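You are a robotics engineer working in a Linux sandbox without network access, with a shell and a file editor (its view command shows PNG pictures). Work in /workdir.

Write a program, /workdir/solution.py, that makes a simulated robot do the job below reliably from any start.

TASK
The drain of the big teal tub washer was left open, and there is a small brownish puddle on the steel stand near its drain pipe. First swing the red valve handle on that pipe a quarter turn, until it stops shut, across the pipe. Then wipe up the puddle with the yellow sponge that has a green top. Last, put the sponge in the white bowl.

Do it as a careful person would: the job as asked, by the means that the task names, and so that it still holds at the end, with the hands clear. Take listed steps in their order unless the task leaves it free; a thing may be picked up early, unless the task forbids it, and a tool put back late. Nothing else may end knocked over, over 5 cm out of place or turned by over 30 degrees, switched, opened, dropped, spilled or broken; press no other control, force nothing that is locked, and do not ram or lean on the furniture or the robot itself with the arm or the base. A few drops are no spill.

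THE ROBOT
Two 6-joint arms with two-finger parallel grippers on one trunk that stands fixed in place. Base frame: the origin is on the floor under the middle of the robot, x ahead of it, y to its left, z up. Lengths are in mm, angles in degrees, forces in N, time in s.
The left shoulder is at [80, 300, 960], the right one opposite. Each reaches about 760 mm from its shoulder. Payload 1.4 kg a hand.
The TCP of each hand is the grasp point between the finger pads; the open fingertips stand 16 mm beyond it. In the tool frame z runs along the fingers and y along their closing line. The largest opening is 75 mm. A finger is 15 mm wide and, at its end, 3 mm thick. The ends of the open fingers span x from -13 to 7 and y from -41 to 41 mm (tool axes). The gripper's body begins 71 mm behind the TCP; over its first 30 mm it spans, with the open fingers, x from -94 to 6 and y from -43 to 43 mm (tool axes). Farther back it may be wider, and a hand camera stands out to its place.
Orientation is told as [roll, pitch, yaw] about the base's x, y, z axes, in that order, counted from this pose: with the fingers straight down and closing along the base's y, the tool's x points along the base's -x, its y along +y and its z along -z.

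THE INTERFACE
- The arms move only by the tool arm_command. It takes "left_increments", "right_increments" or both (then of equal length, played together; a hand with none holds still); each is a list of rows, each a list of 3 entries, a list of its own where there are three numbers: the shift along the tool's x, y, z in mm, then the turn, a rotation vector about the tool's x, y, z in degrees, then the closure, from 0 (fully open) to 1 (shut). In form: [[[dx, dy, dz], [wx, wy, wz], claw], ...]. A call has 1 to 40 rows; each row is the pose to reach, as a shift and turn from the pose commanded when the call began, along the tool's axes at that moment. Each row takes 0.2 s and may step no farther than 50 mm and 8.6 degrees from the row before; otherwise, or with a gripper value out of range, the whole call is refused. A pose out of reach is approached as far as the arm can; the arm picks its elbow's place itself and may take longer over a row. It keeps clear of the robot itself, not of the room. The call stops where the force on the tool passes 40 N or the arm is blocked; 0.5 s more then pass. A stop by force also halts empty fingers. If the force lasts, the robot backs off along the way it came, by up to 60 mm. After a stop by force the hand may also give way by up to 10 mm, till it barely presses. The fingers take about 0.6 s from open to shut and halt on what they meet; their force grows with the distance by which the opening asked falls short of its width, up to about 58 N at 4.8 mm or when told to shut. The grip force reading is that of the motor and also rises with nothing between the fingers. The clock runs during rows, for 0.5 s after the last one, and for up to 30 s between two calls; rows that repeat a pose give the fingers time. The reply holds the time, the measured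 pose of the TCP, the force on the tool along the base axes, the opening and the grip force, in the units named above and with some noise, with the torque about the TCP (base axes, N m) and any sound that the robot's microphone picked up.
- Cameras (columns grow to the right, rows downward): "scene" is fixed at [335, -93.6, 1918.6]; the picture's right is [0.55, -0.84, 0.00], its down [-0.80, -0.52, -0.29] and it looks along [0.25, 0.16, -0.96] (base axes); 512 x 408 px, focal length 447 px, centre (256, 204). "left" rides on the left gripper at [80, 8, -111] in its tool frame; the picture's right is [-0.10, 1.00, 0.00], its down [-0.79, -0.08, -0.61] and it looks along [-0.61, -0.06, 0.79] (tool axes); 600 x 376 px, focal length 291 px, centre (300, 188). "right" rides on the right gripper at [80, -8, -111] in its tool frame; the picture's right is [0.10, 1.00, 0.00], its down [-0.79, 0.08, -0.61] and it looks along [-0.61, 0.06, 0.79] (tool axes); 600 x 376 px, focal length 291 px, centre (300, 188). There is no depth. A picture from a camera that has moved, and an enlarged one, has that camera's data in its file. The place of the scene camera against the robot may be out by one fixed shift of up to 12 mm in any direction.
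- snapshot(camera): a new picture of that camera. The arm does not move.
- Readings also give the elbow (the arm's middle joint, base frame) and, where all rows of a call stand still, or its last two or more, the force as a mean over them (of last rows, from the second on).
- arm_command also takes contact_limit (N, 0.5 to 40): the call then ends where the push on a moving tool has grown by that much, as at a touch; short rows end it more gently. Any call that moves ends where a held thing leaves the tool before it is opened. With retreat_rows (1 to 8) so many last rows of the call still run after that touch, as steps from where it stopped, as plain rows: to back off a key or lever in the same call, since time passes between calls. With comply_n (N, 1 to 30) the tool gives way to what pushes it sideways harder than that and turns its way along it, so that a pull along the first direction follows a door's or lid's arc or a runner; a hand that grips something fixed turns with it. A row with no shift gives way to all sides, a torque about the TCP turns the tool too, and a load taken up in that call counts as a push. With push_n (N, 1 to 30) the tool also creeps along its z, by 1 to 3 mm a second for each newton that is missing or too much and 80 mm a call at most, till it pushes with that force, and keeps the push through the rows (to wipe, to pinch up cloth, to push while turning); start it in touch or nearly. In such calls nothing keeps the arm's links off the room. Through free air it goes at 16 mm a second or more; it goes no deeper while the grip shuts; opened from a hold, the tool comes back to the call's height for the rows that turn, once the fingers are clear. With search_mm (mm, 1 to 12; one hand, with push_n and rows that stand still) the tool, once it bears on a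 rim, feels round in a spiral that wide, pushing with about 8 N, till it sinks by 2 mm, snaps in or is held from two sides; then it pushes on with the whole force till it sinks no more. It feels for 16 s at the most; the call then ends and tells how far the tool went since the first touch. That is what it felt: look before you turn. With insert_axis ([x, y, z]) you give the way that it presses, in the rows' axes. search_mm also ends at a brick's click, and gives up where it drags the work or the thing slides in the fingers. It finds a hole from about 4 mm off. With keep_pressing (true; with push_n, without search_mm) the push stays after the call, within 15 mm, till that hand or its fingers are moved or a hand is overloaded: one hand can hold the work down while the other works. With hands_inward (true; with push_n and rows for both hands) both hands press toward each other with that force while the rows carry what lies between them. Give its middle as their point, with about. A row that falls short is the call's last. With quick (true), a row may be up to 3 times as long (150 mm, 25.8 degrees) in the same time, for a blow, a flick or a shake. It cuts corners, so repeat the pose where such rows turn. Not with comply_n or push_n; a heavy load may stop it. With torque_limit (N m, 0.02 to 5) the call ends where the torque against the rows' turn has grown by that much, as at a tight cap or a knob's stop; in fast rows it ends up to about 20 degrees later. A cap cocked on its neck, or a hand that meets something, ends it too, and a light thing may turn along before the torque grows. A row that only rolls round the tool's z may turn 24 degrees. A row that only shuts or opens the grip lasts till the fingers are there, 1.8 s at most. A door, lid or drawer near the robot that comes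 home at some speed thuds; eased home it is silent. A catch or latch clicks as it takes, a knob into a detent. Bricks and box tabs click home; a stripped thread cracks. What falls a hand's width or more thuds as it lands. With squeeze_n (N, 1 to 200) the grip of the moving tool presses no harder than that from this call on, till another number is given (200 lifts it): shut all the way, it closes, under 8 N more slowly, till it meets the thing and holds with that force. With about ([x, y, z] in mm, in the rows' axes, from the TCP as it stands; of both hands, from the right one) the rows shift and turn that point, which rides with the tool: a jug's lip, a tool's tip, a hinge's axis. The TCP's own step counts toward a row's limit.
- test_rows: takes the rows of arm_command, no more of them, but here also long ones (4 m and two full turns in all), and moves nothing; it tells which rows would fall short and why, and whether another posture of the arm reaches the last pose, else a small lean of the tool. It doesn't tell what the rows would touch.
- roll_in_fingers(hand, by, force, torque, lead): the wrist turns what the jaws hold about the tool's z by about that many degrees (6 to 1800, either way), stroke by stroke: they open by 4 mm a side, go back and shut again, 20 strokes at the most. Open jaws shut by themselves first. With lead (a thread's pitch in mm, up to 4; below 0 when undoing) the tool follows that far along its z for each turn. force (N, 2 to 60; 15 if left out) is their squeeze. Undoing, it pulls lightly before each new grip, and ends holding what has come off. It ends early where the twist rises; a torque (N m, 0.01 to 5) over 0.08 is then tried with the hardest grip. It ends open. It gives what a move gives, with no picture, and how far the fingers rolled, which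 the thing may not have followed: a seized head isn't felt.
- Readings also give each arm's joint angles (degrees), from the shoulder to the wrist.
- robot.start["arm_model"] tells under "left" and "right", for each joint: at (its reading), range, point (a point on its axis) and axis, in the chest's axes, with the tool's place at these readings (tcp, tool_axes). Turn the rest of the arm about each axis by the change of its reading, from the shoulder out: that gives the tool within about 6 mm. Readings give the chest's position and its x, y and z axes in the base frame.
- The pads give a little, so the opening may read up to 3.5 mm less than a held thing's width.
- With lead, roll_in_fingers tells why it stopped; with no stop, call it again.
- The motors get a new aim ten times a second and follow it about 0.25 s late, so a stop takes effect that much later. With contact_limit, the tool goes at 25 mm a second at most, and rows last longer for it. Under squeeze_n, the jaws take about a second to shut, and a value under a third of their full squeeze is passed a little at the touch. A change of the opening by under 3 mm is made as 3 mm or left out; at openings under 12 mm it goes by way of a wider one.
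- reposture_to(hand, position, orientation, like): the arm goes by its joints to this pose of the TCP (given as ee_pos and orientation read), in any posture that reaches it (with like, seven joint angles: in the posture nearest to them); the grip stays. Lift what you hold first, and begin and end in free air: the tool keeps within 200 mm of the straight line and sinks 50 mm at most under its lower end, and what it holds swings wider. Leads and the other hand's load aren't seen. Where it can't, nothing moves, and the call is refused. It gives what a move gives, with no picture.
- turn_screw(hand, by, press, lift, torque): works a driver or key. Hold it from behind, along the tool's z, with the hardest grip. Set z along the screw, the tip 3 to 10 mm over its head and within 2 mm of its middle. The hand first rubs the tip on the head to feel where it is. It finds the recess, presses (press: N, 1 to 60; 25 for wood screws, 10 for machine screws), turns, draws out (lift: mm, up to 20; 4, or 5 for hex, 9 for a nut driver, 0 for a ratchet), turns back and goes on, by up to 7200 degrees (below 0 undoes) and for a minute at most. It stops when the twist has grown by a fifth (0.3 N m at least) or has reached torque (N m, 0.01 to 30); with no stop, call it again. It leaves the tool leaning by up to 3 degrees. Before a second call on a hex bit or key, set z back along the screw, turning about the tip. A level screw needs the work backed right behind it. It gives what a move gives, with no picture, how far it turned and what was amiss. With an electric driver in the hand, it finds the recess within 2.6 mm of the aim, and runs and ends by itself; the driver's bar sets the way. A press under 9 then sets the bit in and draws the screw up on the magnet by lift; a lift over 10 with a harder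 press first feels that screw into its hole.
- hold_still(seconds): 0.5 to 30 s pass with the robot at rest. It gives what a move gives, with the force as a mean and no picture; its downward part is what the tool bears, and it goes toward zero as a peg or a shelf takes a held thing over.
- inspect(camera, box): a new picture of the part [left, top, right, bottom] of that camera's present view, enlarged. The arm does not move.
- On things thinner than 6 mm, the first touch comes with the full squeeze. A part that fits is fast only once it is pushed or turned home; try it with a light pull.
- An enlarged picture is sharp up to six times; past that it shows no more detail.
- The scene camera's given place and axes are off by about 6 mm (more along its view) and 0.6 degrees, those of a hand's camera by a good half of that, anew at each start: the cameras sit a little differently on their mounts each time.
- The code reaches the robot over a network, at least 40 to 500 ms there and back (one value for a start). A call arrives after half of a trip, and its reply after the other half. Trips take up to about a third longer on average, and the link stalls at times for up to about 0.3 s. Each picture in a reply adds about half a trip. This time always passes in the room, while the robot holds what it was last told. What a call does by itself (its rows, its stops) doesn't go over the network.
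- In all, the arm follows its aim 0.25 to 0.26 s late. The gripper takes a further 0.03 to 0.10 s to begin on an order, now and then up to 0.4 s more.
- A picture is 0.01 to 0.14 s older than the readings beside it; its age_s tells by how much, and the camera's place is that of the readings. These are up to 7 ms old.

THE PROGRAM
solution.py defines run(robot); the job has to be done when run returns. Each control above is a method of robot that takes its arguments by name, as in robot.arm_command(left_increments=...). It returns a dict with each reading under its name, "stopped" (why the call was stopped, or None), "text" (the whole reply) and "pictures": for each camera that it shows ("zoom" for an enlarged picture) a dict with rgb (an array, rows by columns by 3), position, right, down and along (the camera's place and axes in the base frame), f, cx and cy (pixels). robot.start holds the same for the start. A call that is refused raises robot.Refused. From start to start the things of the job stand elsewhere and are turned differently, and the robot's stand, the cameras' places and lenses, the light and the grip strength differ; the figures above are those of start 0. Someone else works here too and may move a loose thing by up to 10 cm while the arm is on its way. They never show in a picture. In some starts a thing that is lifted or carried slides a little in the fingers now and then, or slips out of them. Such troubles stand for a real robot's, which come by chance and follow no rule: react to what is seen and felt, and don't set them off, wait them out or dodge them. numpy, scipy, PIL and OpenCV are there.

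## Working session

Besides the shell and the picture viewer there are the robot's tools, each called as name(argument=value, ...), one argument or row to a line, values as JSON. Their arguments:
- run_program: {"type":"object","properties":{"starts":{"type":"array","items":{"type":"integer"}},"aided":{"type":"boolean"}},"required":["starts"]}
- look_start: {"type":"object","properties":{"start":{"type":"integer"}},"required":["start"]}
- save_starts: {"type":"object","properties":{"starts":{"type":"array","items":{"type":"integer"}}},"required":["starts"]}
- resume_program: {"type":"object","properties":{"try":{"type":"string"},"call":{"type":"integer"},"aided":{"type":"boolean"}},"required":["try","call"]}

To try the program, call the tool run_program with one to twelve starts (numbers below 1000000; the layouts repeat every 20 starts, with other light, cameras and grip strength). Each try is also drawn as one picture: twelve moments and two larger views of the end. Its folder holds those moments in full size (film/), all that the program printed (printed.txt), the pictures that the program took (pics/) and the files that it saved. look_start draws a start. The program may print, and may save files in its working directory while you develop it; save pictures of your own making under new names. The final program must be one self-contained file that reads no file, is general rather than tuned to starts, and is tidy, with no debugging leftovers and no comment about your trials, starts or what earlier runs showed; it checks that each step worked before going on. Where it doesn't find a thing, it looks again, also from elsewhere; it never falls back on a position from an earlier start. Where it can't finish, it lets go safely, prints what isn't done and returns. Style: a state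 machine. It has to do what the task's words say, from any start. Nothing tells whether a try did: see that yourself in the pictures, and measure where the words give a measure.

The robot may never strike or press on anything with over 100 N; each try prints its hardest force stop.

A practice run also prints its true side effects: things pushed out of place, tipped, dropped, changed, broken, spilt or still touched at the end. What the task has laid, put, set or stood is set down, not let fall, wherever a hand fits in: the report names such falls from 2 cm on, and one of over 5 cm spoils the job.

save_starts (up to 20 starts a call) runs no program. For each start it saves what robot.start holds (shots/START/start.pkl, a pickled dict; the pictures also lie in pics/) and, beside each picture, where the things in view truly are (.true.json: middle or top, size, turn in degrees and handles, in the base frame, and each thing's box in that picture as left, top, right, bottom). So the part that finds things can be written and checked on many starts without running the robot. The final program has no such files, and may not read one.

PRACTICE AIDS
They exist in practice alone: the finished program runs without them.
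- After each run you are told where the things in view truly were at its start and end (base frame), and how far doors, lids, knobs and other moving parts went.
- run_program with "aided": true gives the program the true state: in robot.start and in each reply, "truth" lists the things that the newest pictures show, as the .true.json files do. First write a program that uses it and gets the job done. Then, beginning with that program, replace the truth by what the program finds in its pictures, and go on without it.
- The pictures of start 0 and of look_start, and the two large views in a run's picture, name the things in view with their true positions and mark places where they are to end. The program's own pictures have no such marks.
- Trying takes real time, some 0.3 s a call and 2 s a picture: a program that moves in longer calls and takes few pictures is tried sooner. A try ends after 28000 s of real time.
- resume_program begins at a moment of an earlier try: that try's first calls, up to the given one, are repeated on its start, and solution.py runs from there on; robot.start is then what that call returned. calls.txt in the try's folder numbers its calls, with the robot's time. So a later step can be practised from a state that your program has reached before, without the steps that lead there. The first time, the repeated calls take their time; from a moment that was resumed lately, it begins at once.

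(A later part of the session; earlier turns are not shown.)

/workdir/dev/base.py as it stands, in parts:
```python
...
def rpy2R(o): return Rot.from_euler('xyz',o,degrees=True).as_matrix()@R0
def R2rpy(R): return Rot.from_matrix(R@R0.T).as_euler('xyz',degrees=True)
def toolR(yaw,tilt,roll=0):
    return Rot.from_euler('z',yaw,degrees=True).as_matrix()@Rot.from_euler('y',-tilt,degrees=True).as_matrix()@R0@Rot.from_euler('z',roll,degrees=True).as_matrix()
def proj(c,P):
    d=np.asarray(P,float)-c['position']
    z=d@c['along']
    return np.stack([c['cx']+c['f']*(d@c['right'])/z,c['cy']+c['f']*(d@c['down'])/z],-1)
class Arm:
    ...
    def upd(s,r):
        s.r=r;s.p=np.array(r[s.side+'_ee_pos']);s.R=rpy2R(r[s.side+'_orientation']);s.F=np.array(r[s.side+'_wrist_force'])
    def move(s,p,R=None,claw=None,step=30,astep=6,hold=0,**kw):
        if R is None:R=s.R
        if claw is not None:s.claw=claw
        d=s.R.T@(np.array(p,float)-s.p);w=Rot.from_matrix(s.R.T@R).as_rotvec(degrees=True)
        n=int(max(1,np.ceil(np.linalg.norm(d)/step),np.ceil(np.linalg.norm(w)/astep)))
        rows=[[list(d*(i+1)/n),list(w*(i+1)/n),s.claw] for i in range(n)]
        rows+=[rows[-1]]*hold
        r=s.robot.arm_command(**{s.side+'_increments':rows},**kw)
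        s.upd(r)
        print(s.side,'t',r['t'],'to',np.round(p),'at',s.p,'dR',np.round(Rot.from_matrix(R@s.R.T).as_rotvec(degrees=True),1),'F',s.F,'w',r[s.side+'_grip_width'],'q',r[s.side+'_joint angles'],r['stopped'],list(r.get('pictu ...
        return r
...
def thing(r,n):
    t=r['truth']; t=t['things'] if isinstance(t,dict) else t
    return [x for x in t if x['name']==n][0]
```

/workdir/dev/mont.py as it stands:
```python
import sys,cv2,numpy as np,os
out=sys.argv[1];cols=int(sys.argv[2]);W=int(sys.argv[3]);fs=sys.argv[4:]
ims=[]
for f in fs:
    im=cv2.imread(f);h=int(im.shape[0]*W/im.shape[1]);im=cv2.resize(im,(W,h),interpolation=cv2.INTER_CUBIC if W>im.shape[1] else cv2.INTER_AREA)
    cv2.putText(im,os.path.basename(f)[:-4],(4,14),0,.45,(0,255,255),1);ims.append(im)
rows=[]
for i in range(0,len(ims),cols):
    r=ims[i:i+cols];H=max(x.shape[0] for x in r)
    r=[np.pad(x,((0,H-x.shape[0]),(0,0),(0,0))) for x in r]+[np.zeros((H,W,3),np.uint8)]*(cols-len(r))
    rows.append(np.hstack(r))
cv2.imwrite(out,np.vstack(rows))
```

View /workdir/pics/a.png

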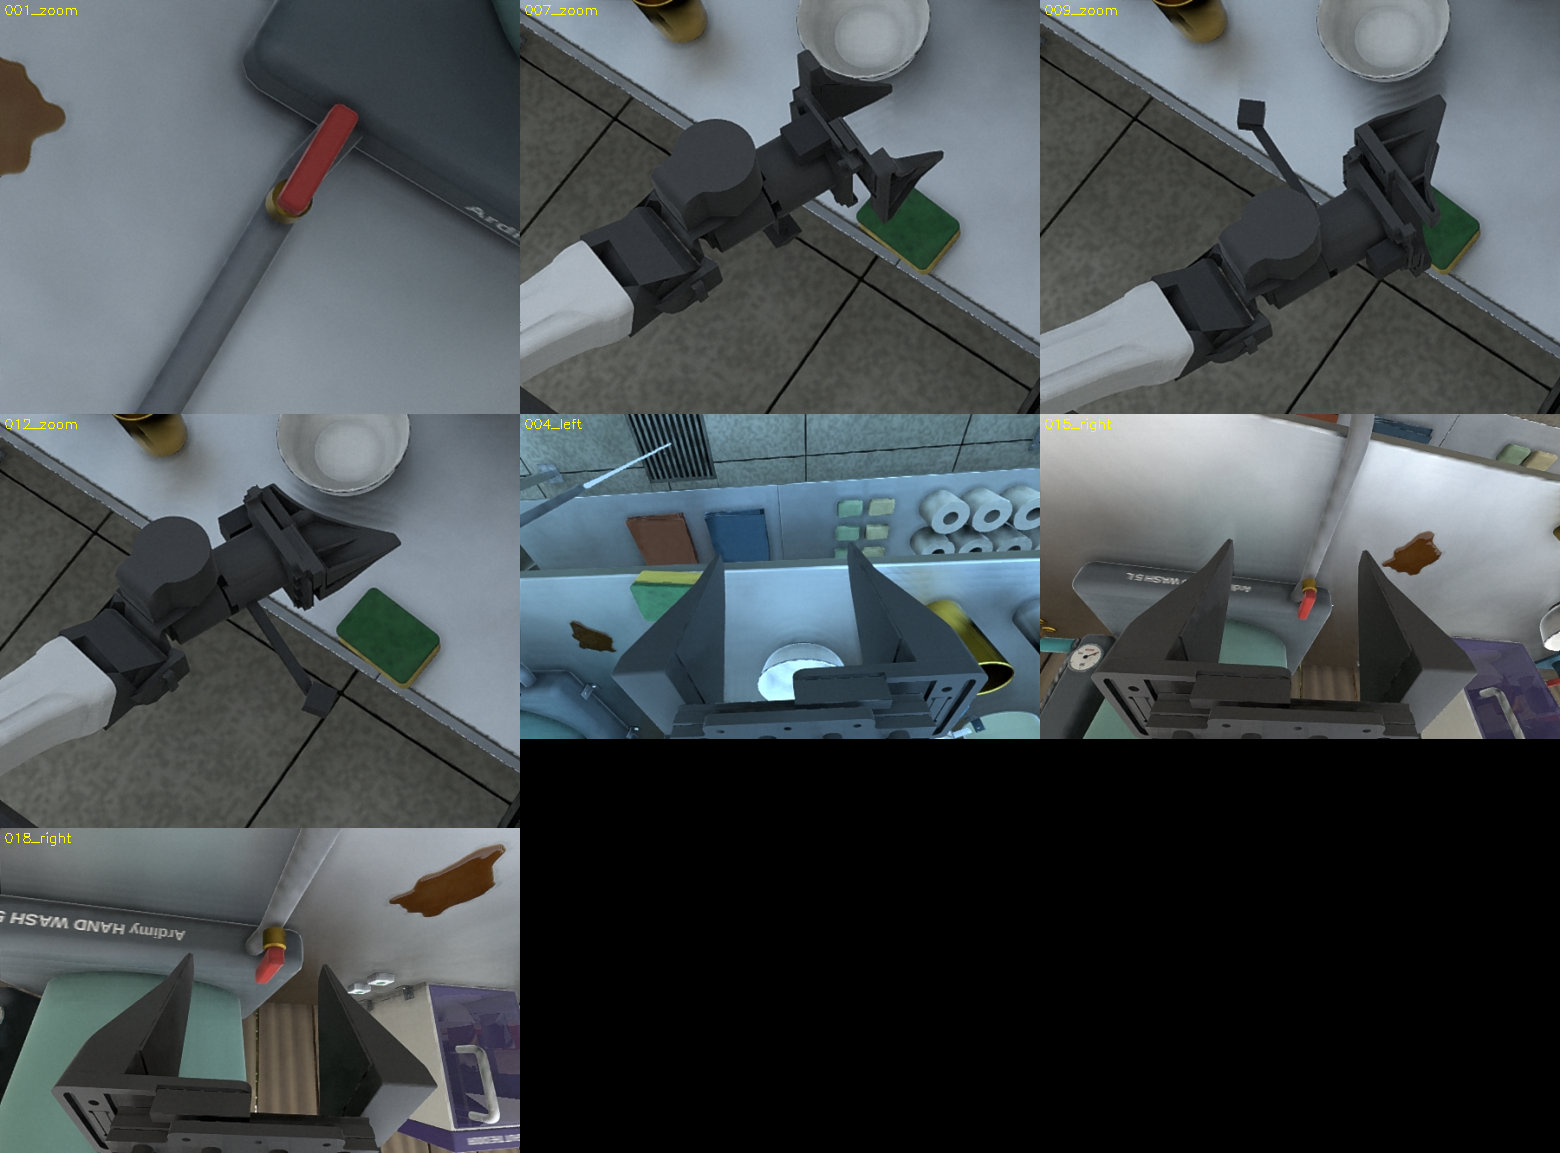

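```bash
cd /workdir; cat > dev/kin.py <<'EOF'
import numpy as np
from scipy.spatial.transform import Rotation as Rot
def rx(a): c,s=np.cos(a),np.sin(a); return np.array([[1,0,0],[0,c,-s],[0,s,c]])
def ry(a): c,s=np.cos(a),np.sin(a); return np.array([[c,0,s],[0,1,0],[-s,0,c]])
def rz(a): c,s=np.cos(a),np.sin(a); return np.array([[c,-s,0],[s,c,0],[0,0,1]])
def fk(side,q,L5=74.,L6=166.5,off=44.):
    sg=1 if side=='left' else -1
    q=np.radians([q[0],q[1],q[3],q[4],q[5]-90,q[6]])
    R=rz(-sg*q[0]);p=np.array([60,300*sg,960.])+R@[20,0,0]
    R=R@ry(q[1]);p=p+R@[0,0,264]
    R=R@ry(q[2]);p=p+R@[-60,0,245]
    R=R@ry(q[3]);p=p+R@[0,0,L5]
    R=R@rx(-sg*q[4])@rz(-sg*q[5]);p=p+R@[off,0,L6]
    return p,R
EOF
python3 - <<'EOF'
import sys,pickle,json;sys.path.insert(0,'dev')
from kin import *;from base import *
for s in [0,1,6,12]:
    d=pickle.load(open(f'shots/{s}/start.pkl','rb'))
    for side in ['left','right']:
        p,R=fk(side,d[side+'_joint angles']);print(s,side,np.round(p-d[side+'_ee_pos'],1),np.round(Rot.from_matrix(R@rpy2R(d[side+'_orientation']).T).as_rotvec(degrees=True),1),d[side+'_joint angles'])
for q,P in [([22.1, 7.5, 0.0, 119.5, -26.8, 91.6, -89.5],[561.3,148.7,1079.3]),([8.6, 8.6, 0.0, 118.3, -26.8, 78.9, 87.7],[559.2,148.1,1080.6])]:
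    print(fk('left',q)[0]-P)
for n in ['015_right','018_right']:
    c={k:np.array(v) for k,v in json.load(open(f'runs/002_start0/pics/{n}.json')).items()}
    print(n,proj(c,[[660,-180,924],[688,-180,924]]),c['position'])
    im=cv2.imread(f'runs/002_start0/pics/{n}.png')
    r=(im[...,2]>1.8*im[...,1].astype(int))&(im[...,2]>130);ys,xs=np.nonzero(r[:250,250:400]);print(xs.mean()+250,ys.mean())
# scene camera error
for s in range(20):
    d=pickle.load(open(f'shots/{s}/start.pkl','rb'))
    t=json.load(open(f'shots/{s}/pics/000_scene.true.json'))['things']
    T={x['name']:x for x in t};c=d['pictures']['scene'];im=c['rgb'].astype(float)
    out=[]
    for P,m in [(np.array(T['washer drain valve']['pivot'])*.2+.8*np.array(T['washer drain valve']['handles'][0]),(im[...,0]>1.7*im[...,1])&(im[...,0]>70)),(np.array(T['sponge']['centre']),(im[...,1]>1.4*im[...,0])&(im[...,1]>1.3*im[...,2]))]:
        P[2]=927 if P[2]>900 else 893
        u=proj(c,P);ys,xs=np.nonzero(m);k=np.hypot(xs-u[0],ys-u[1])<45;x,y=xs[k].mean()+.5,ys[k].mean()+.5
        r=c['along']+c['right']*(x-c['cx'])/c['f']+c['down']*(y-c['cy'])/c['f'];Q=c['position']+r*(P[2]-c['position'][2])/r[2]
        out.append(np.round(Q-P)[:2])
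    print(s,out)
EOF
```

```text
0 left [ 0.1  0.1 -0.3] [ 0. -0.  0.] [0.0, 26.7, 0.0, 93.2, 60.0, 89.6, -0.2]
0 right [0.4 0.3 0.3] [-0.  -0.1  0.1] [-0.2, 26.8, 0.0, 93.2, 59.7, 89.5, -0.4]
1 left [-0.   0.  -0.3] [-0.  0.  0.] [0.2, 26.6, 0.0, 93.0, 60.5, 90.4, -0.2]
1 right [0.1 0.  0.1] [-0.  -0.1  0. ] [-62.0, 23.2, 0.0, 97.0, 58.3, 89.6, -61.8]
6 left [ 0.  -0.1 -0.1] [0. 0. 0.] [-58.9, 5.8, 0.0, 120.4, 53.6, 90.5, -58.8]
6 right [0.3 0.1 0. ] [ 0.  0. -0.] [0.2, 26.8, 0.0, 93.2, 60.5, 90.4, -0.3]
12 left [0.3 0.2 0.1] [ 0.  -0.1  0. ] [-58.9, 1.7, 0.0, 100.4, 77.7, 90.5, -58.6]
12 right [ 0.4  0.3 -0.1] [-0.  -0.1 -0. ] [0.2, 26.7, 0.0, 93.3, 59.7, 90.4, -0.3]
[0.26536992 0.1217915  0.17715925]
[ 0.23734385  0.31510128 -0.57376714]
015_right [[300.39148457 207.45343135]
 [293.15399943 220.47542445]] [ 416.1 -249.2 1088.5]
307.0071942446043 222.73021582733813
018_right [[312.75395044 143.46810212]
 [300.4596935  156.9722472 ]] [ 491.1 -234.1  999.1]
309.57703081232495 166.29131652661064
0 [array([ 3., -7.]), array([ 7., -9.])]
1 [array([-2., 11.]), array([-3.,  5.])]
2 [array([ 5., -3.]), array([ 7., -0.])]
3 [array([-12.,  14.]), array([-7., 11.])]
4 [array([-9., -2.]), array([-5., -3.])]
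5 [array([-2.,  2.]), array([-1., -2.])]
6 [array([-14.,   1.]), array([-12.,   1.])]
7 [array([-8., -6.]), array([-4., -8.])]
8 [array([  1., -10.]), array([  4., -12.])]
9 [array([7., 6.]), array([9., 4.])]
10 [array([1., 3.]), array([5., 4.])]
11 [array([ 0., 10.]), array([0., 6.])]
12 [array([ -2., -20.]), array([  2., -20.])]
13 [array([-11.,   1.]), array([-8., -3.])]
14 [array([-12.,  -5.]), array([-8., -7.])]
15 [array([  2., -10.]), array([  8., -14.])]
16 [array([10., -2.]), array([17., -5.])]
17 [array([  3., -13.]), array([  5., -15.])]
18 [array([-11.,  -4.]), array([-11.,  -2.])]
19 [array([-11.,  -2.]), array([-7., -8.])]
```

```bash
cd /workdir; cat > dev/wire.py <<'EOF'
import sys,pickle,json;sys.path.insert(0,'dev')
from kin import *;from base import *
def box(x0,x1,y0,y1,z0,z1):
    L=[]
    for z in (z0,z1): L.append([[x0,y0,z],[x1,y0,z],[x1,y1,z],[x0,y1,z],[x0,y0,z]])
    for x in (x0,x1):
        for y in (y0,y1): L.append([[x,y,z0],[x,y,z1]])
    return L
def cyl(x,y,r,z0,z1):
    a=np.linspace(0,2*np.pi,40)
    return [np.c_[x+r*np.cos(a),y+r*np.sin(a),0*a+z] for z in (z0,z1)]
model=box(50,400,-290,50,862,912)+cyl(217,-120,140,912,1135)+box(170,400,325,525,862,1130)+box(135,170,345,360,950,1050)+cyl(-70,680,34,862,962)+[[[50,0,890],[-210,0,890],[-210,0,700]],[[-165,-700,862],[-165,900,862]]]+cyl(0,0,10,890,920)+box(-4,50,-6,6,920,928)
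ims=[]
for s in map(int,sys.argv[1:]):
    d=pickle.load(open(f'shots/{s}/start.pkl','rb'))
    T={x['name']:x for x in json.load(open(f'shots/{s}/pics/000_scene.true.json'))['things']};c=d['pictures']['scene'];im=c['rgb'].astype(float)
    P=np.array(T['sponge']['centre']);P[2]=893;m=(im[...,1]>1.4*im[...,0])&(im[...,1]>1.3*im[...,2])
    u=proj(c,P);ys,xs=np.nonzero(m);k=np.hypot(xs-u[0],ys-u[1])<45;sh=np.array([xs[k].mean()+.5,ys[k].mean()+.5])-u
    v=T['washer drain valve'];h=np.array(v['handles'][0])-v['pivot'];a=np.radians(round(np.degrees(np.arctan2(h[1],h[0]))/45)*45)
    o=cv2.resize(c['rgb'][:,:,::-1],None,fx=1.55,fy=1.55,interpolation=cv2.INTER_CUBIC)
    for l in model:
        W=np.array(l,float)@rz(a).T+[v['pivot'][0],v['pivot'][1],0]
        cv2.polylines(o,[np.int32((proj(c,W)+sh)*1.55*16)],False,(0,255,255),1,cv2.LINE_AA,4)
    ims.append(o)
cv2.imwrite('pics/a.png',np.vstack([np.hstack(ims[:2]),np.hstack(ims[2:])]))
EOF
python3 dev/wire.py 7 18 10 13
```

```text
(no output)
```

View /workdir/pics/a.png

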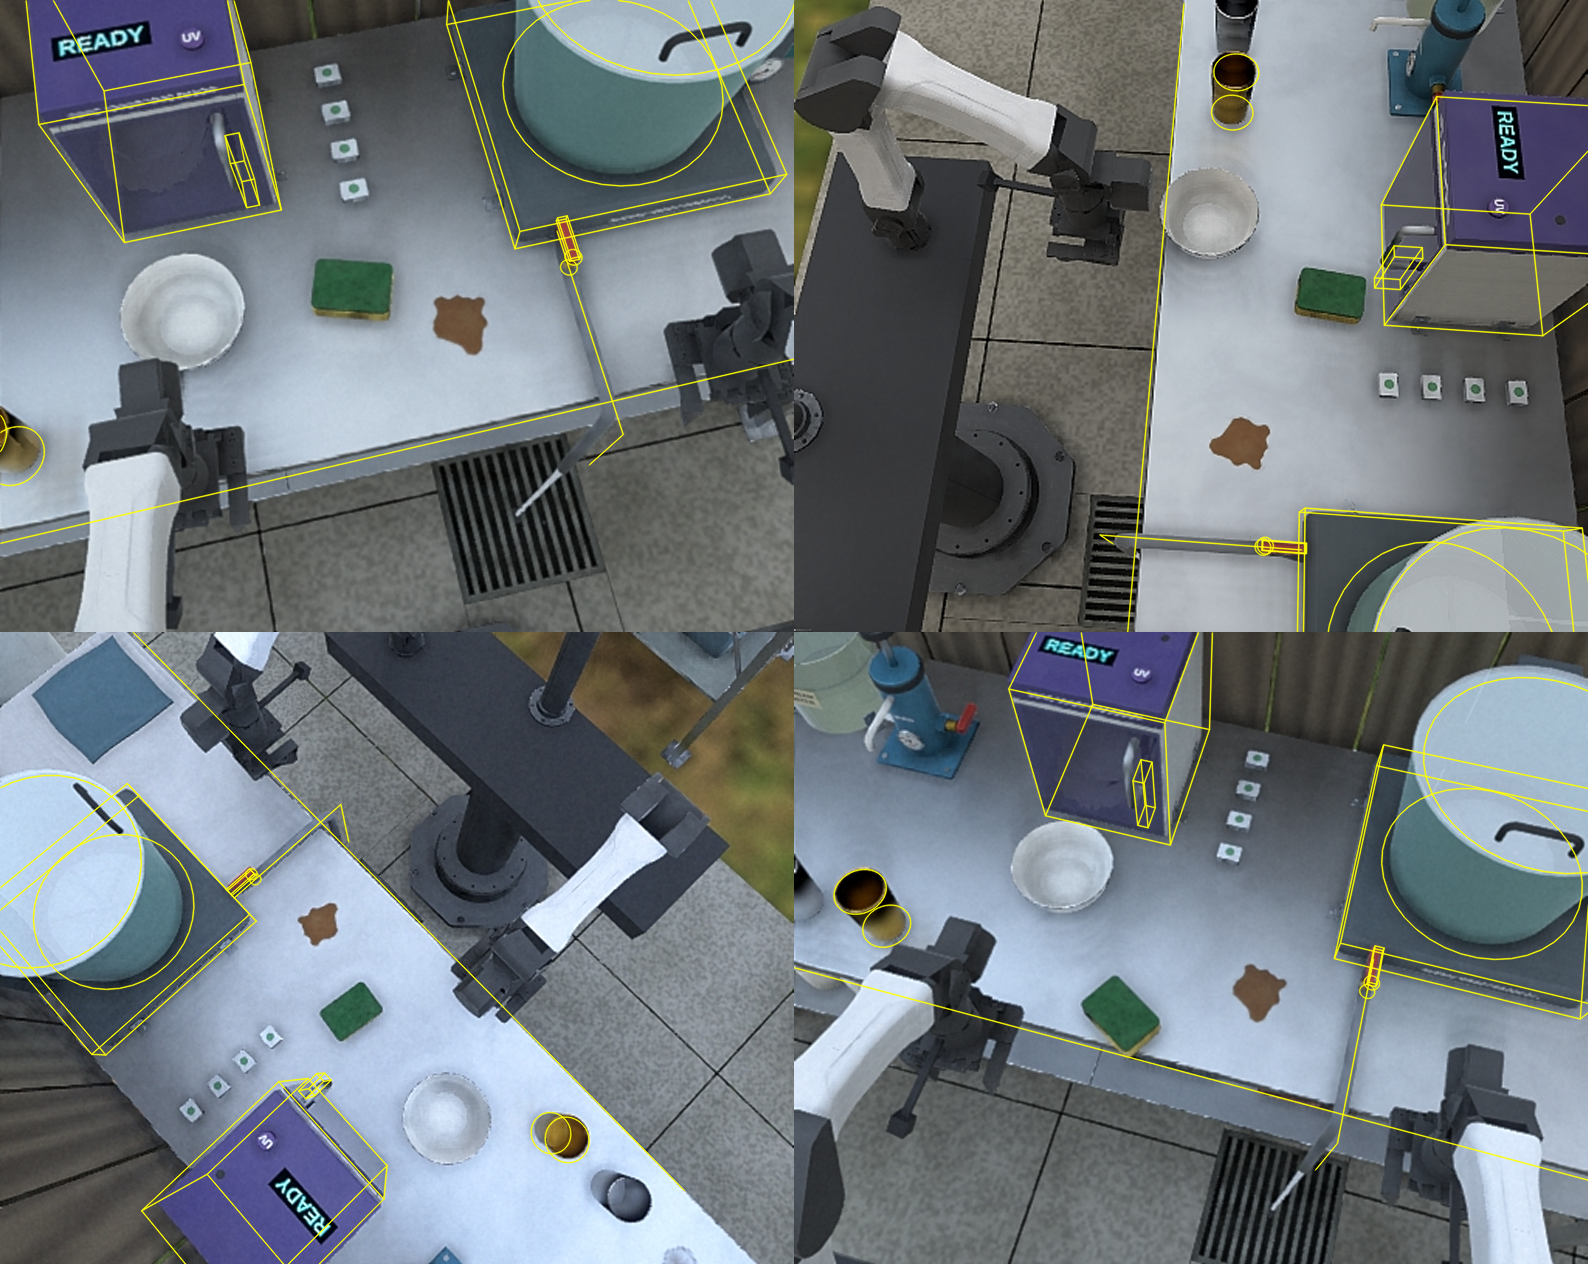

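```bash
cd /workdir; cat > dev/k2.py <<'EOF'
LIM=np.array([[-148,148],[-88,118],[14,175],[-88,88],[-88,88],[-118,118.]])
def rot(axis,a):
    a=np.radians(np.asarray(a,float));c,s=np.cos(a),np.sin(a);M=np.zeros(a.shape+(3,3));i,j=(axis+1)%3,(axis+2)%3
    M[...,axis,axis]=1;M[...,i,i]=c;M[...,j,j]=c;M[...,i,j]=-s;M[...,j,i]=s;return M
def FK(sg,q):
    q=np.asarray(q,float);R=rot(2,q[...,0]);p=np.array([60,300*sg,960.])+R@[20,0,0]
    for k,l in ((1,[0,0,264]),(2,[-60,0,245]),(3,[0,0,74])):
        R=R@rot(1,q[...,k]);p=p+R@l
    R=R@rot(0,q[...,4])@rot(2,q[...,5]);return p+R@[44,0,166.5],R
def joints(sg,r):
    q=r[('left' if sg>0 else 'right')+'_joint angles'];return np.array([-sg*q[0],q[1],q[3],q[4],-sg*(q[5]-90),-sg*q[6]])
def IK(sg,p,R):
    w=p-R@[44,0,166.5]-[60,300*sg,960];a=np.degrees(np.arctan2(w[...,1],w[...,0]));M=rot(2,-a)@R
    ph=np.arctan2(M[...,0,2],M[...,2,2])%(2*np.pi);ps=-np.arcsin(M[...,1,2]);ro=np.arctan2(M[...,1,0],M[...,1,1])
    r=np.hypot(w[...,0],w[...,1])-20-74*np.sin(ph);h=w[...,2]-74*np.cos(ph);d=np.hypot(r,h);f=np.hypot(60,245)
    e=np.arccos(np.clip((d*d-264**2-f*f)/(2*264*f),-1,1));s=np.arctan2(r,h)-np.arctan2(f*np.sin(e),264+f*np.cos(e));e=e+np.arctan2(60,245)
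    return np.stack([a]+[np.degrees(x) for x in (s,e,ph-s-e,ps,ro)],-1),264+f-d
class Hand:
    def __init__(s,robot,side):
        s.robot=robot;s.side=side;s.sg=1 if side=='left' else -1;s.upd(robot.start);s.claw=0;s.cp,s.cR=s.p,s.R
    def upd(s,r):
        s.r=r;s.p=np.array(r[s.side+'_ee_pos']);s.R=rpy2R(r[s.side+'_orientation']);s.F=np.array(r[s.side+'_wrist_force']);s.q=joints(s.sg,r)
    def show(s,tag=''):
        r=s.r
        print(tag,s.side[0],'t',r['t'],'at',s.p,'err',np.round(s.p-s.cp,1),np.round(Rot.from_matrix(s.R@s.cR.T).as_rotvec(degrees=True),1),'dq',np.round(s.q-IK(s.sg,s.cp,s.cR)[0],1),'F',s.F,'w',r[s.side+'_grip_width'],r[s.side+'_finger_force'],r['stopped'],[l for l in r['text'].split('\n') if 'reach' in l or 'sound' in l or 'heard' in l])
    def play(s,poses,**kw):
        for i in range(0,len(poses),40):
            rows=[[list(s.cR.T@(p-s.cp)),list(Rot.from_matrix(s.cR.T@R).as_rotvec(degrees=True)),s.claw] for p,R in poses[i:i+40]]
            r=s.robot.arm_command(**{s.side+'_increments':rows},**kw);s.upd(r);s.cp,s.cR=poses[i:i+40][-1]
        s.show();return r
    def line(s,p,R=None,step=20,hold=0,**kw):
        R=s.cR if R is None else R;p=np.array(p,float);w=Rot.from_matrix(s.cR.T@R).as_rotvec()
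        n=int(max(1,np.ceil(np.linalg.norm(p-s.cp)/step),np.ceil(np.degrees(np.linalg.norm(w))/5)))
        return s.play([(s.cp+(p-s.cp)*t,s.cR@Rot.from_rotvec(w*t).as_matrix()) for t in list(np.arange(1,n+1)/n)+[1]*hold],**kw)
    def go(s,p,R,**kw):
        q0=IK(s.sg,s.cp,s.cR)[0];q1,m=IK(s.sg,np.array(p,float),R)
        if m<0 or (q1<LIM[:,0]).any() or (q1>LIM[:,1]).any(): print('INFEASIBLE',p,q1,m);return None
        n=1
        while 1:
            P,RR=FK(s.sg,q0+(q1-q0)*np.linspace(0,1,n+1)[:,None])
            if np.linalg.norm(np.diff(P,axis=0),axis=1).max()<35 and np.degrees((Rot.from_matrix(RR[1:])*Rot.from_matrix(RR[:-1]).inv()).magnitude()).max()<7:break
            n+=1
        return s.play(list(zip(P[1:],RR[1:])),**kw)
    def repost(s,p,R):
        r=s.robot.reposture_to(hand=s.side,position=list(map(float,p)),orientation=list(R2rpy(R)));s.upd(r);s.cp,s.cR=np.array(p,float),R;s.show('repost')
EOF
cat > dev/e2.py <<'EOF'
def run(robot):
    v=thing(robot.start,'washer drain valve');piv=np.array(v['pivot'])
    log=[];rng=np.random.default_rng(int(piv[0]))
    for side in ('left','right'):
        H=Hand(robot,side)
        H.line(H.cp+[0,0,90])
        H.repost([430,300*H.sg,1060],toolR(0,40))
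        k=0
        while k<(12 if side=='left' else 8):
            tgt=piv+[100,150 if side=='left' else 100,0]
            p=np.array([rng.uniform(420,piv[0]+30),piv[1]+(rng.uniform(100,380) if side=='left' else rng.uniform(-100,100)),rng.uniform(1000,1080)])
            R=toolR(np.degrees(np.arctan2(tgt[1]-p[1],tgt[0]-p[0]+100))+rng.uniform(-15,15),rng.uniform(15,50),rng.uniform(-50,50))
            q,m=IK(H.sg,p,R)
            if m<3 or (q<LIM[:,0]+3).any() or (q>LIM[:,1]-3).any():continue
            H.go(p,R);k+=1
            r=robot.snapshot(camera=side)
            log.append(dict(side=side,q=H.q,qc=IK(H.sg,H.cp,H.cR)[0],p=H.p,R=H.R,F=H.F,pic=r['pictures'][side],truth=r['truth']))
        H.go([400,350*H.sg,1060],toolR(10*H.sg,40))
    pickle.dump(log,open('log.pkl','wb'))
EOF
cat dev/base.py dev/k2.py dev/e2.py > solution.py; python3 -c "
from solution import *
d=pickle.load(open('shots/6/start.pkl','rb'))
for sg,s in((1,'left'),(-1,'right')):
  q=joints(sg,d);p,R=FK(sg,q);print(q,p,d[s+'_ee_pos'],IK(sg,p,R))
q=np.array([10,20,70,30,25,-40.]);print(IK(1,*FK(1,q)))"
```

```text
[ 58.9   5.8 120.4  53.6  -0.5  58.8] [159.7268675  540.9919935  886.12440933] [159.7, 541.1, 886.2] (array([ 58.9,   5.8, 120.4,  53.6,  -0.5,  58.8]), np.float64(207.71945475100495))
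[ 0.2 26.8 93.2 60.5  0.4 -0.3] [ 395.11431084 -300.22299075  885.00296573] [394.8, -300.3, 885.0] (array([ 0.2, 26.8, 93.2, 60.5,  0.4, -0.3]), np.float64(119.08692971770535))
(array([ 10.,  20.,  70.,  30.,  25., -40.]), np.float64(60.900324880040955))
```

run_program(
  starts=[0,7,9],
  aided=true,
)

```text
start 0: the program ran to its end; ended at 63 s after 46 calls; force stops 0; side effects: sponge was laid on the spill, not wiped over it; picture: runs/003_start0/film.png
truly, at the start (base frame, mm): washer drain valve middle [673.0, -180.0, 919.0], turned to 90.0 degrees (shut 0.0, open 90.0); sponge middle [529.0, 144.0, 878.0]; enamel bowl middle [687.0, 308.0, 890.0], turned -119.0 degrees; steel beaker middle [590.0, 500.0, 912.0], turned -180.0 degrees; steel beaker middle [590.0, 630.0, 912.0], turned -90.0 degrees; blue flannel middle [633.0, -672.0, 865.0], its own corners [[533.0, -568.0, 865.0], [527.0, -765.0, 865.0], [726.0, -772.0, 865.0], [731.0, -575.0, 865.0]], 100% lying open
truly, at the end (base frame, mm): washer drain valve middle [673.0, -180.0, 919.0], turned to 90.0 degrees (shut 0.0, open 90.0); sponge middle [529.0, 144.0, 878.0]; enamel bowl middle [687.0, 308.0, 890.0], turned -119.0 degrees; steel beaker middle [590.0, 500.0, 912.0], turned -180.0 degrees; steel beaker middle [590.0, 630.0, 912.0], turned -90.0 degrees; blue flannel middle [633.0, -672.0, 865.0], its own corners [[533.0, -568.0, 865.0], [527.0, -765.0, 865.0], [726.0, -772.0, 865.0], [731.0, -575.0, 865.0]], 100% lying open
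truly, parts that move: washer drain valve turns from 0 (shut) to 90 (open) degrees: 90 at the start, 90 to 90 on the way, 90 at the end; steriliser door turns from 0 (shut) to 105 (open) degrees: 0 at the start, 0 to 0 on the way, 0 at the end; steriliser key slides from 0 (shut) to 3 (open) mm: -0 at the start, -0 to -0 on the way, -0 at the end; washer lid turns from 0 (shut) to 92 (open) degrees: -0 at the start, -0 to -0 on the way, -0 at the end; washer crank turns from 0 (shut) to 360 (open) degrees: 0 at the start, 0 to 0 on the way, 0 at the end
4] w 75.0 0.0 None []
 l t 24.2 at [ 453.9   63.7 1049.8] err [ 1.8 -1.8 -2.1] [ 0.7  0.3 -0.2] dq [-0.2  1.1 -1.1  0.6 -0.3  0.2] F [ 2.7 -2.3  1. ] w 75.0 0.1 None []
 l t 28.6 at [ 548.    93.8 1053. ] err [-3.8  0.9 -0.3] [0.1 0.2 0.1] dq [-0.2 -0.8  1.  -0.1 -0.2 -0.2] F [-5.2  1.2 -2.2] w 75.0 0.0 None []
 l t 30.3 at [ 567.5   45.8 1021.3] err [-1.5  1.2  2.9] [-0.1 -0.1 -0.4] dq [ 0.2 -0.8  0.7 -0.1  0.5  0.4] F [2.6 0.4 1. ] w 75.0 0.1 None []
 l t 32.6 at [ 464.2  -12.3 1008.1] err [ 1.2 -2.6 -6.4] [ 0.1  0.5 -0.4] dq [-0.   0.7  0.1 -0.7  0.5  0.3] F [ 4.6 -3.9  1.6] w 75.0 0.0 None []
 l t 34.8 at [ 514.8  102.1 1047.5] err [ 1.3 -0.5 -5.5] [0.3 0.4 0.4] dq [-0.1  0.6  0.2 -0.3 -0.5 -0.3] F [ 7.6 -3.9  3.2] w 75.0 0.0 None []
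 l t 37.5 at [ 402.2  348.2 1058.9] err [ 2.2 -1.8 -1.1] [-0.1 -0.5 -0.4] dq [-0.3 -0.1  0.6 -1.   0.2  0.1] F [ 2.8 -0.2  3.3] w 75.0 0.2 None []
 r t 39.2 at [ 397.1 -301.4  969.1] err [-1.  -1.1 -5. ] [-0.   0.9 -0.1] dq [-0.1  0.6  0.4 -0.1  0.  -0. ] F [-2.1 -0.2 -3.8] w 75.0 0.0 None []
repost r t 40.4 at [ 429.9 -300.9 1058.5] err [-0.1 -0.9 -1.5] [-0.2  0.2  0.1] dq [ 0.   0.1  0.2 -0.2  0.1 -0.2] F [3.5 0.  2.6] w 75.0 0.1 None []
 r t 42.7 at [ 458.2 -265.8 1066.8] err [-1.4 -2.3  1.4] [-0.1 -0.3 -0.9] dq [-0.1 -0.8  0.8 -0.5  0.5  0.7] F [-4.5 -1.  -3.3] w 75.0 0.1 None []
 r t 46.7 at [ 533.8 -127.5 1059.9] err [-2.2 -2.4  2.8] [0.2 0.  0.3] dq [-0.4 -0.6  0.3  0.2 -0.6 -0.4] F [4.4 0.6 3.5] w 75.0 0.1 None []
 r t 48.9 at [ 521.2 -132.6 1068.6] err [-0.2  1.1  4.4] [ 0.3 -0.6 -0.3] dq [ 0.2 -0.4 -0.1 -0.1  0.2  0.4] F [3.2 2.  2.9] w 75.0 0.1 None []
 r t 51.3 at [ 565.2 -263.5 1073.1] err [-2.8  0.3  3.8] [-0.1 -0.  -0.5] dq [ 0.2 -0.8  0.6 -0.1  0.5  0.6] F [-6.6  2.1 -2.5] w 75.0 0.2 None []
 r t 54.0 at [ 436.9 -140.3 1032.2] err [ 1.4 -0.2 -2.1] [-0.2  0.5  0.4] dq [-0.3  0.7 -0.5  0.2 -0.4 -0.5] F [5.4 2.9 2.9] w 75.0 0.0 None []
 r t 55.7 at [ 424.6 -202.2 1050.4] err [ 1.1  1.3 -5.2] [-0.3  0.4 -0.2] dq [ 0.3  0.5  0.5 -0.6  0.5  0.2] F [ 2.   1.8 -1.4] w 75.0 0.1 None []
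 r t 57.9 at [ 589.7 -177.2 1053. ] err [-2.5  0.8 -0.4] [-0.5 -0.2  0.3] dq [ 0.2 -0.5  1.  -0.4  0.3 -0.4] F [-8.1  0.5 -4. ] w 75.0 0.0 None []
 r t 60.6 at [ 462.4 -250.6 1071.6] err [ 3.6  3.6 -7.4] [ 0.3  0.9 -0.1] dq [ 0.4  1.3 -0.2 -0.2 -0.2  0.6] F [-0.4  0.9 -2.2] w 75.0 0.0 None []
 r t 63.0 at [ 401.1 -348.5 1058.4] err [ 1.1  1.5 -1.6] [-0.   0.4  0.7] dq [ 0.2  0.4 -0.2  0.1 -0.3 -0.4] F [4.9 0.4 3.6] w 75.0 0.1 None []

start 7: the program ran to its end; ended at 55 s after 46 calls; force stops 0; side effects: sponge was laid on the spill, not wiped over it; picture: runs/003_start7/film.png
truly, at the start (base frame, mm): washer drain valve middle [623.0, -180.0, 919.0], turned to 90.0 degrees (shut 0.0, open 90.0); sponge middle [643.0, 79.0, 878.0]; enamel bowl middle [645.0, 278.0, 890.0], turned 86.0 degrees; steel beaker middle [540.0, 500.0, 912.0], turned -180.0 degrees; steriliser door middle [784.0, 245.0, 987.0], turned to 0.0 degrees (shut 0.0, open 105.0); blue flannel middle [583.0, -672.0, 865.0], its own corners [[483.0, -568.0, 865.0], [477.0, -765.0, 865.0], [676.0, -772.0, 865.0], [681.0, -575.0, 865.0]], 100% lying open
truly, at the end (base frame, mm): washer drain valve middle [623.0, -180.0, 919.0], turned to 90.0 degrees (shut 0.0, open 90.0); sponge middle [643.0, 79.0, 878.0]; enamel bowl middle [645.0, 278.0, 890.0], turned 86.0 degrees; steel beaker middle [540.0, 500.0, 912.0], turned -180.0 degrees; steriliser door middle [784.0, 245.0, 987.0], turned to 0.0 degrees (shut 0.0, open 105.0); blue flannel middle [583.0, -672.0, 865.0], its own corners [[483.0, -568.0, 865.0], [477.0, -765.0, 865.0], [676.0, -772.0, 865.0], [681.0, -575.0, 865.0]], 100% lying open; washer lid middle [827.0, -300.0, 1139.0], turned to -0.0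 degrees (shut 0.0, open 92.0)
truly, parts that move: washer drain valve turns from 0 (shut) to 90 (open) degrees: 90 at the start, 90 to 90 on the way, 90 at the end; steriliser door turns from 0 (shut) to 105 (open) degrees: 0 at the start, 0 to 0 on the way, 0 at the end; steriliser key slides from 0 (shut) to 3 (open) mm: -0 at the start, -0 to -0 on the way, -0 at the end; washer lid turns from 0 (shut) to 92 (open) degrees: -0 at the start, -0 to -0 on the way, -0 at the end; washer crank turns from 0 (shut) to 360 (open) degrees: 0 at the start, 0 to 0 on the way, 0 at the end
5.0 0.1 None []
 l t 21.9 at [ 420.8  -14.2 1024.3] err [-0.9 -0.3  2.6] [-0.4 -0.3 -0.4] dq [ 0.  -0.6  0.4 -0.5  0.3  0.4] F [-6.2  6.  -5. ] w 75.0 0.2 None []
 l t 23.9 at [ 469.7  187.4 1007.5] err [-0.   1.  -4.7] [0.4 0.2 0.3] dq [-0.1 -0.1  1.2 -0.8 -0.4 -0.3] F [10.8 -2.9  4.4] w 75.0 0.0 None []
 l t 26.1 at [ 457.7   -5.1 1020.2] err [-3.5 -0.3  0.1] [-0.3  0.5  0.2] dq [-0.2 -0.4  0.3  0.4  0.2 -0.7] F [-7.2  9.3 -6. ] w 75.0 0.1 None []
 l t 27.9 at [ 459.6   18.1 1078. ] err [ 0.2 -0.4  0.1] [ 0.4 -0.2 -0.3] dq [-0.2  0.1  0.  -0.2 -0.3  0.4] F [ 5.9 -5.3  5.7] w 75.0 0.0 None []
 l t 29.2 at [ 443.1   34.9 1002.3] err [-1.5 -2.3 -4.1] [ 0.3  0.4 -0.6] dq [-0.3  0.5  0.1 -0.1  0.2  0.2] F [ 6.  -6.   1.8] w 75.0 0.1 None []
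 l t 32.1 at [ 404.7  349.8 1061.1] err [ 4.7 -0.2  1.1] [ 0.  -0.5  0.4] dq [-0.2  0.6 -0.4 -0.7 -0.4 -0.5] F [ 4.9 -0.8  3.9] w 75.0 0.1 None []
 r t 33.6 at [ 396.5 -302.5  968.6] err [-0.3 -0.7 -5.9] [ 0.   0.8 -0.1] dq [-0.1  0.7  0.5 -0.3  0.  -0. ] F [-2.8 -0.1 -2.6] w 75.0 0.2 None []
repost r t 34.7 at [ 430.7 -301.  1063.6] err [ 0.7 -1.   3.6] [-0.4 -0.4 -0. ] dq [ 0.  -0.  -0.6  0.2  0.3 -0.2] F [1.  1.3 2.5] w 75.0 0.2 None []
 r t 36.5 at [ 576.1 -211.7 1053.1] err [-3.5 -2.7  1.1] [-0.4  0.  -0.5] dq [-0.1 -0.9  0.9  0.1  0.6 -0.1] F [-10.3  -0.8  -5.6] w 75.0 0.0 None []
 r t 37.9 at [ 527.5 -120.7 1007.1] err [-2.   0.   2.6] [ 0.3 -0.5  0.6] dq [-0.  -1.1  1.5 -0.8 -0.4 -0.5] F [-4.1 -1.  -0.8] w 75.0 0.1 None []
 r t 39.2 at [ 560.3 -175.1 1057. ] err [ 0.2 -0.3 -8.9] [-0.5  1.  -0.3] dq [ 0.1  0.5  0.8 -0.3  0.5  0.1] F [8.1 1.  3.5] w 75.0 0.2 None []
 r t 40.7 at [ 548.2 -160.1 1001.4] err [-0.9  0.1 -5. ] [ 0.2  0.7 -0.3] dq [-0.1  0.2  0.6 -0.3 -0.2  0.4] F [3.4 0.5 1.3] w 75.0 0.0 None []
 r t 43.3 at [ 580.9 -256.1 1021.2] err [-0.7  1.5  1.7] [-0.4 -0.4 -0.2] dq [ 0.4 -1.   1.4 -1.1  0.7  0.5] F [-10.8   0.9  -5.3] w 75.0 0.0 None []
 r t 47.4 at [ 430.3 -253.3 1052.5] err [-0.7  3.3 -1.2] [0.3 0.4 0.8] dq [ 0.4  0.3 -0.   0.3 -0.3 -0.2] F [6.4 0.4 4.8] w 75.0 0.1 None []
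 r t 49.7 at [ 603.9 -182.3 1066.1] err [-6.1  0.4  0.8] [ 0.3  0.3 -0.4] dq [ 0.1 -1.6  2.2 -0.5  0.1  0.6] F [-8.6 -2.3 -4. ] w 75.0 0.1 None []
 r t 51.7 at [ 505.2 -144.  1067.9] err [ 0.5  0.8 -4.7] [ 0.   0.8 -0.2] dq [ 0.   0.7 -0.3  0.3 -0.1  0.3] F [7.7 2.3 3.1] w 75.0 0.1 None []
 r t 54.6 at [ 403.8 -349.7 1060.6] err [3.8 0.3 0.6] [-0.5 -0.2  0.1] dq [ 0.4  0.7 -0.6 -0.3  0.6 -0.1] F [5.  0.  4.2] w 75.0 0.0 None []

start 9: the program ran to its end; ended at 70 s after 46 calls; force stops 0; side effects: sponge was laid on the spill, not wiped over it; picture: runs/003_start9/film.png
truly, at the start (base frame, mm): washer drain valve middle [623.0, -130.0, 919.0], turned to 90.0 degrees (shut 0.0, open 90.0); sponge middle [680.0, 110.0, 878.0]; enamel bowl middle [628.0, 364.0, 890.0], turned 162.0 degrees; steel beaker middle [540.0, 550.0, 912.0], turned -180.0 degrees; blue flannel middle [583.0, -622.0, 865.0], its own corners [[483.0, -518.0, 865.0], [477.0, -715.0, 865.0], [676.0, -722.0, 865.0], [681.0, -525.0, 865.0]], 100% lying open; steriliser door middle [784.0, 295.0, 987.0], turned to 0.0 degrees (shut 0.0, open 105.0); steel beaker middle [540.0, 680.0, 912.0], turned -90.0 degrees; washing tablet middle [780.0, 100.0, 869.0], turned -90.0 degrees
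truly, at the end (base frame, mm): washer drain valve middle [623.0, -130.0, 919.0], turned to 90.0 degrees (shut 0.0, open 90.0); sponge middle [680.0, 110.0, 878.0]; enamel bowl middle [628.0, 364.0, 890.0], turned 162.0 degrees; steel beaker middle [540.0, 550.0, 912.0], turned -180.0 degrees; blue flannel middle [583.0, -622.0, 865.0], its own corners [[483.0, -518.0, 865.0], [477.0, -715.0, 865.0], [676.0, -722.0, 865.0], [681.0, -525.0, 865.0]], 100% lying open; steel beaker middle [540.0, 680.0, 912.0], turned -90.0 degrees; steriliser door middle [784.0, 295.0, 987.0], turned to 0.0 degrees (shut 0.0, open 105.0); washer lid middle [827.0, -250.0, 1139.0], turned to -0.0 degrees (shut 0.0, open 92.0)
truly, parts that move: washer drain valve turns from 0 (shut) to 90 (open) degrees: 90 at the start, 90 to 90 on the way, 90 at the end; steriliser door turns from 0 (shut) to 105 (open) degrees: 0 at the start, 0 to 0 on the way, 0 at the end; steriliser key slides from 0 (shut) to 3 (open) mm: -0 at the start, -0 to -0 on the way, -0 at the end; washer lid turns from 0 (shut) to 92 (open) degrees: -0 at the start, -0 to -0 on the way, -0 at the end
w 74.9 0.0 None []
 l t 26.2 at [ 503.6  -16.4 1011.3] err [-1.2 -0.4  4.8] [-0.5 -0.2 -0.2] dq [ 0.  -0.5 -0.2  0.1  0.3  0.1] F [ 2.4 -2.7  2.2] w 74.9 0.1 None []
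 l t 31.2 at [ 449.6  223.9 1029.5] err [ 2.8 -2.3 -1.7] [0.2 0.1 0.2] dq [-0.4  0.6 -0.4 -0.4 -0.4 -0.5] F [ 5.  -1.3  2.1] w 74.9 0.0 None []
 l t 34.2 at [ 622.2  176.3 1038.5] err [-0.9 -1.2 -1.1] [ 0.2  0.2 -0.3] dq [-0.1 -0.2  0.4 -0.1 -0.1  0.2] F [ 5.9 -1.9  1.9] w 74.9 0.1 None []
 l t 37.5 at [ 440.9   57.2 1072.7] err [ 0.6 -0.1 -4.7] [ 0.1  0.7 -0.3] dq [ 0.2  0.4  0.3 -0.1  0.6  0.2] F [ 6.3 -4.3  4.9] w 74.9 0.0 None []
 l t 40.2 at [ 519.1  230.6 1067. ] err [ 0.4  0.9 -3.2] [0.3 1.1 0.4] dq [ 0.   0.8 -0.8  1.1 -0.4 -0.1] F [ 4.3 -0.4  1.8] w 74.9 0.1 None []
 l t 42.8 at [ 404.5  348.7 1061.4] err [ 4.5 -1.3  1.4] [-0.3 -0.5 -0.1] dq [-0.1  0.6 -0.6 -0.4  0.2 -0.3] F [3.6 0.  4. ] w 74.9 0.1 None []
 r t 44.7 at [ 398.5 -303.4  969.3] err [-0.7 -0.5 -5.3] [ 0.   0.9 -0.1] dq [-0.1  0.6  0.3 -0.2  0.   0. ] F [-0.4 -0.6 -2. ] w 74.9 0.1 None []
repost r t 46.2 at [ 430.  -301.2 1060.4] err [ 0.  -1.2  0.4] [-0.1  0.2 -0.1] dq [-0.1  0.3 -0.4  0.3  0.1 -0.1] F [ 3.1 -2.1  1.8] w 74.9 0.1 None []
 r t 48.7 at [ 529.1 -210.9 1046.1] err [-0.8 -2.8  2.1] [-0.   0.1 -0.7] dq [-0.3 -0.3 -0.1  0.4  0.3  0.4] F [-8.3 -0.1 -4.8] w 74.9 0.0 None []
 r t 51.1 at [ 424.7 -181.9 1019. ] err [ 3.   0.9 -2.7] [-0.1  0.1 -0. ] dq [-0.   0.7 -0.1 -0.5 -0.  -0.1] F [1.6 0.  0.4] w 74.9 0.1 None []
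 r t 54.3 at [ 462.  -175.5 1017.6] err [ 0.8  0.8 -2.5] [-0.7  0.5  0.4] dq [ 0.2  0.9 -0.7  0.6  0.3 -0.5] F [2.9 2.  2.5] w 74.9 0.0 None []
 r t 57.1 at [ 458.  -160.1 1079.7] err [-1.4 -0.4  1.8] [ 0.6 -0.4 -0.4] dq [-0.  -0.8  0.8 -0.6 -0.2  0.5] F [-4.8 -2.7 -3.9] w 74.9 0.1 None []
 r t 59.2 at [ 444.7 -146.8 1004.7] err [ 0.1 -0.5 -1.7] [ 0.1  0.7 -0.3] dq [-0.2  0.4 -0.3  0.5 -0.3  0.3] F [6.7 2.2 2.1] w 74.9 0.1 None []
 r t 62.2 at [ 578.8 -159.2 1055.7] err [-0.8 -0.2  3.7] [-0.4 -0.8 -0. ] dq [ 0.2 -0.7  0.5 -0.4  0.4 -0.3] F [1.3 0.8 0.9] w 74.9 0.1 None []
 r t 64.6 at [ 530.9  -71.1 1009.6] err [ 1.4 -0.4  5.1] [ 0.7 -0.9  0.4] dq [-0.3 -1.1  1.2 -1.3 -0.6 -0.4] F [-8.8 -4.8 -4.3] w 74.9 0.1 None []
 r t 66.7 at [ 560.  -124.8 1057.3] err [-0.1 -0.  -8.6] [-0.5  1.3 -0.3] dq [ 0.1  0.9 -0.1  0.5  0.4  0.2] F [11.5  2.6  4.7] w 74.9 0.1 None []
 r t 70.1 at [ 400.2 -347.3 1058.9] err [ 0.2  2.7 -1.1] [0.2 0.5 0.1] dq [ 0.4  0.4 -0.3  0.5 -0.   0.3] F [ 5.3 -0.3  4.5] w 74.9 0.1 None []
```

```bash
cd /workdir; ls runs/003_start0; python3 - <<'EOF'
import pickle,sys;sys.path.insert(0,'dev')
from base import *
L=pickle.load(open('runs/003_start0/log.pkl','rb'))
t=L[2]['truth'];print(type(t))
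for x in t: print(x['name'],x['centre'],x.get('box'),x.get('size'),x.get('camera'),proj(L[2]['pic'],x['centre']).round())
EOF
python3 dev/mont.py pics/a.png 3 520 $(ls runs/003_start0/pics/*left.png | sed -n 2,7p) $(ls runs/003_start0/pics/*right.png | sed -n 2,4p)
```

```text
calls.txt
film
film.png
log.pkl
pics
printed.txt
solution.py
<class 'list'>
washer drain valve [673.0, -180.0, 919.0] None None None [132. 137.]
sponge [529.0, 144.0, 878.0] None None None [363. -38.]
enamel bowl [687.0, 308.0, 890.0] None [144.0, 140.0, 56.0] None [502.  74.]
steriliser door [834.0, 245.0, 987.0] None None None [432. 191.]
washing tablet [830.0, 50.0, 869.0] None [34.0, 26.0, 14.0] None [309. 138.]
steriliser key [890.0, 190.0, 1134.0] None None None [404. 288.]
blue flannel [633.0, -672.0, 865.0] None None None [-143.  131.]
```

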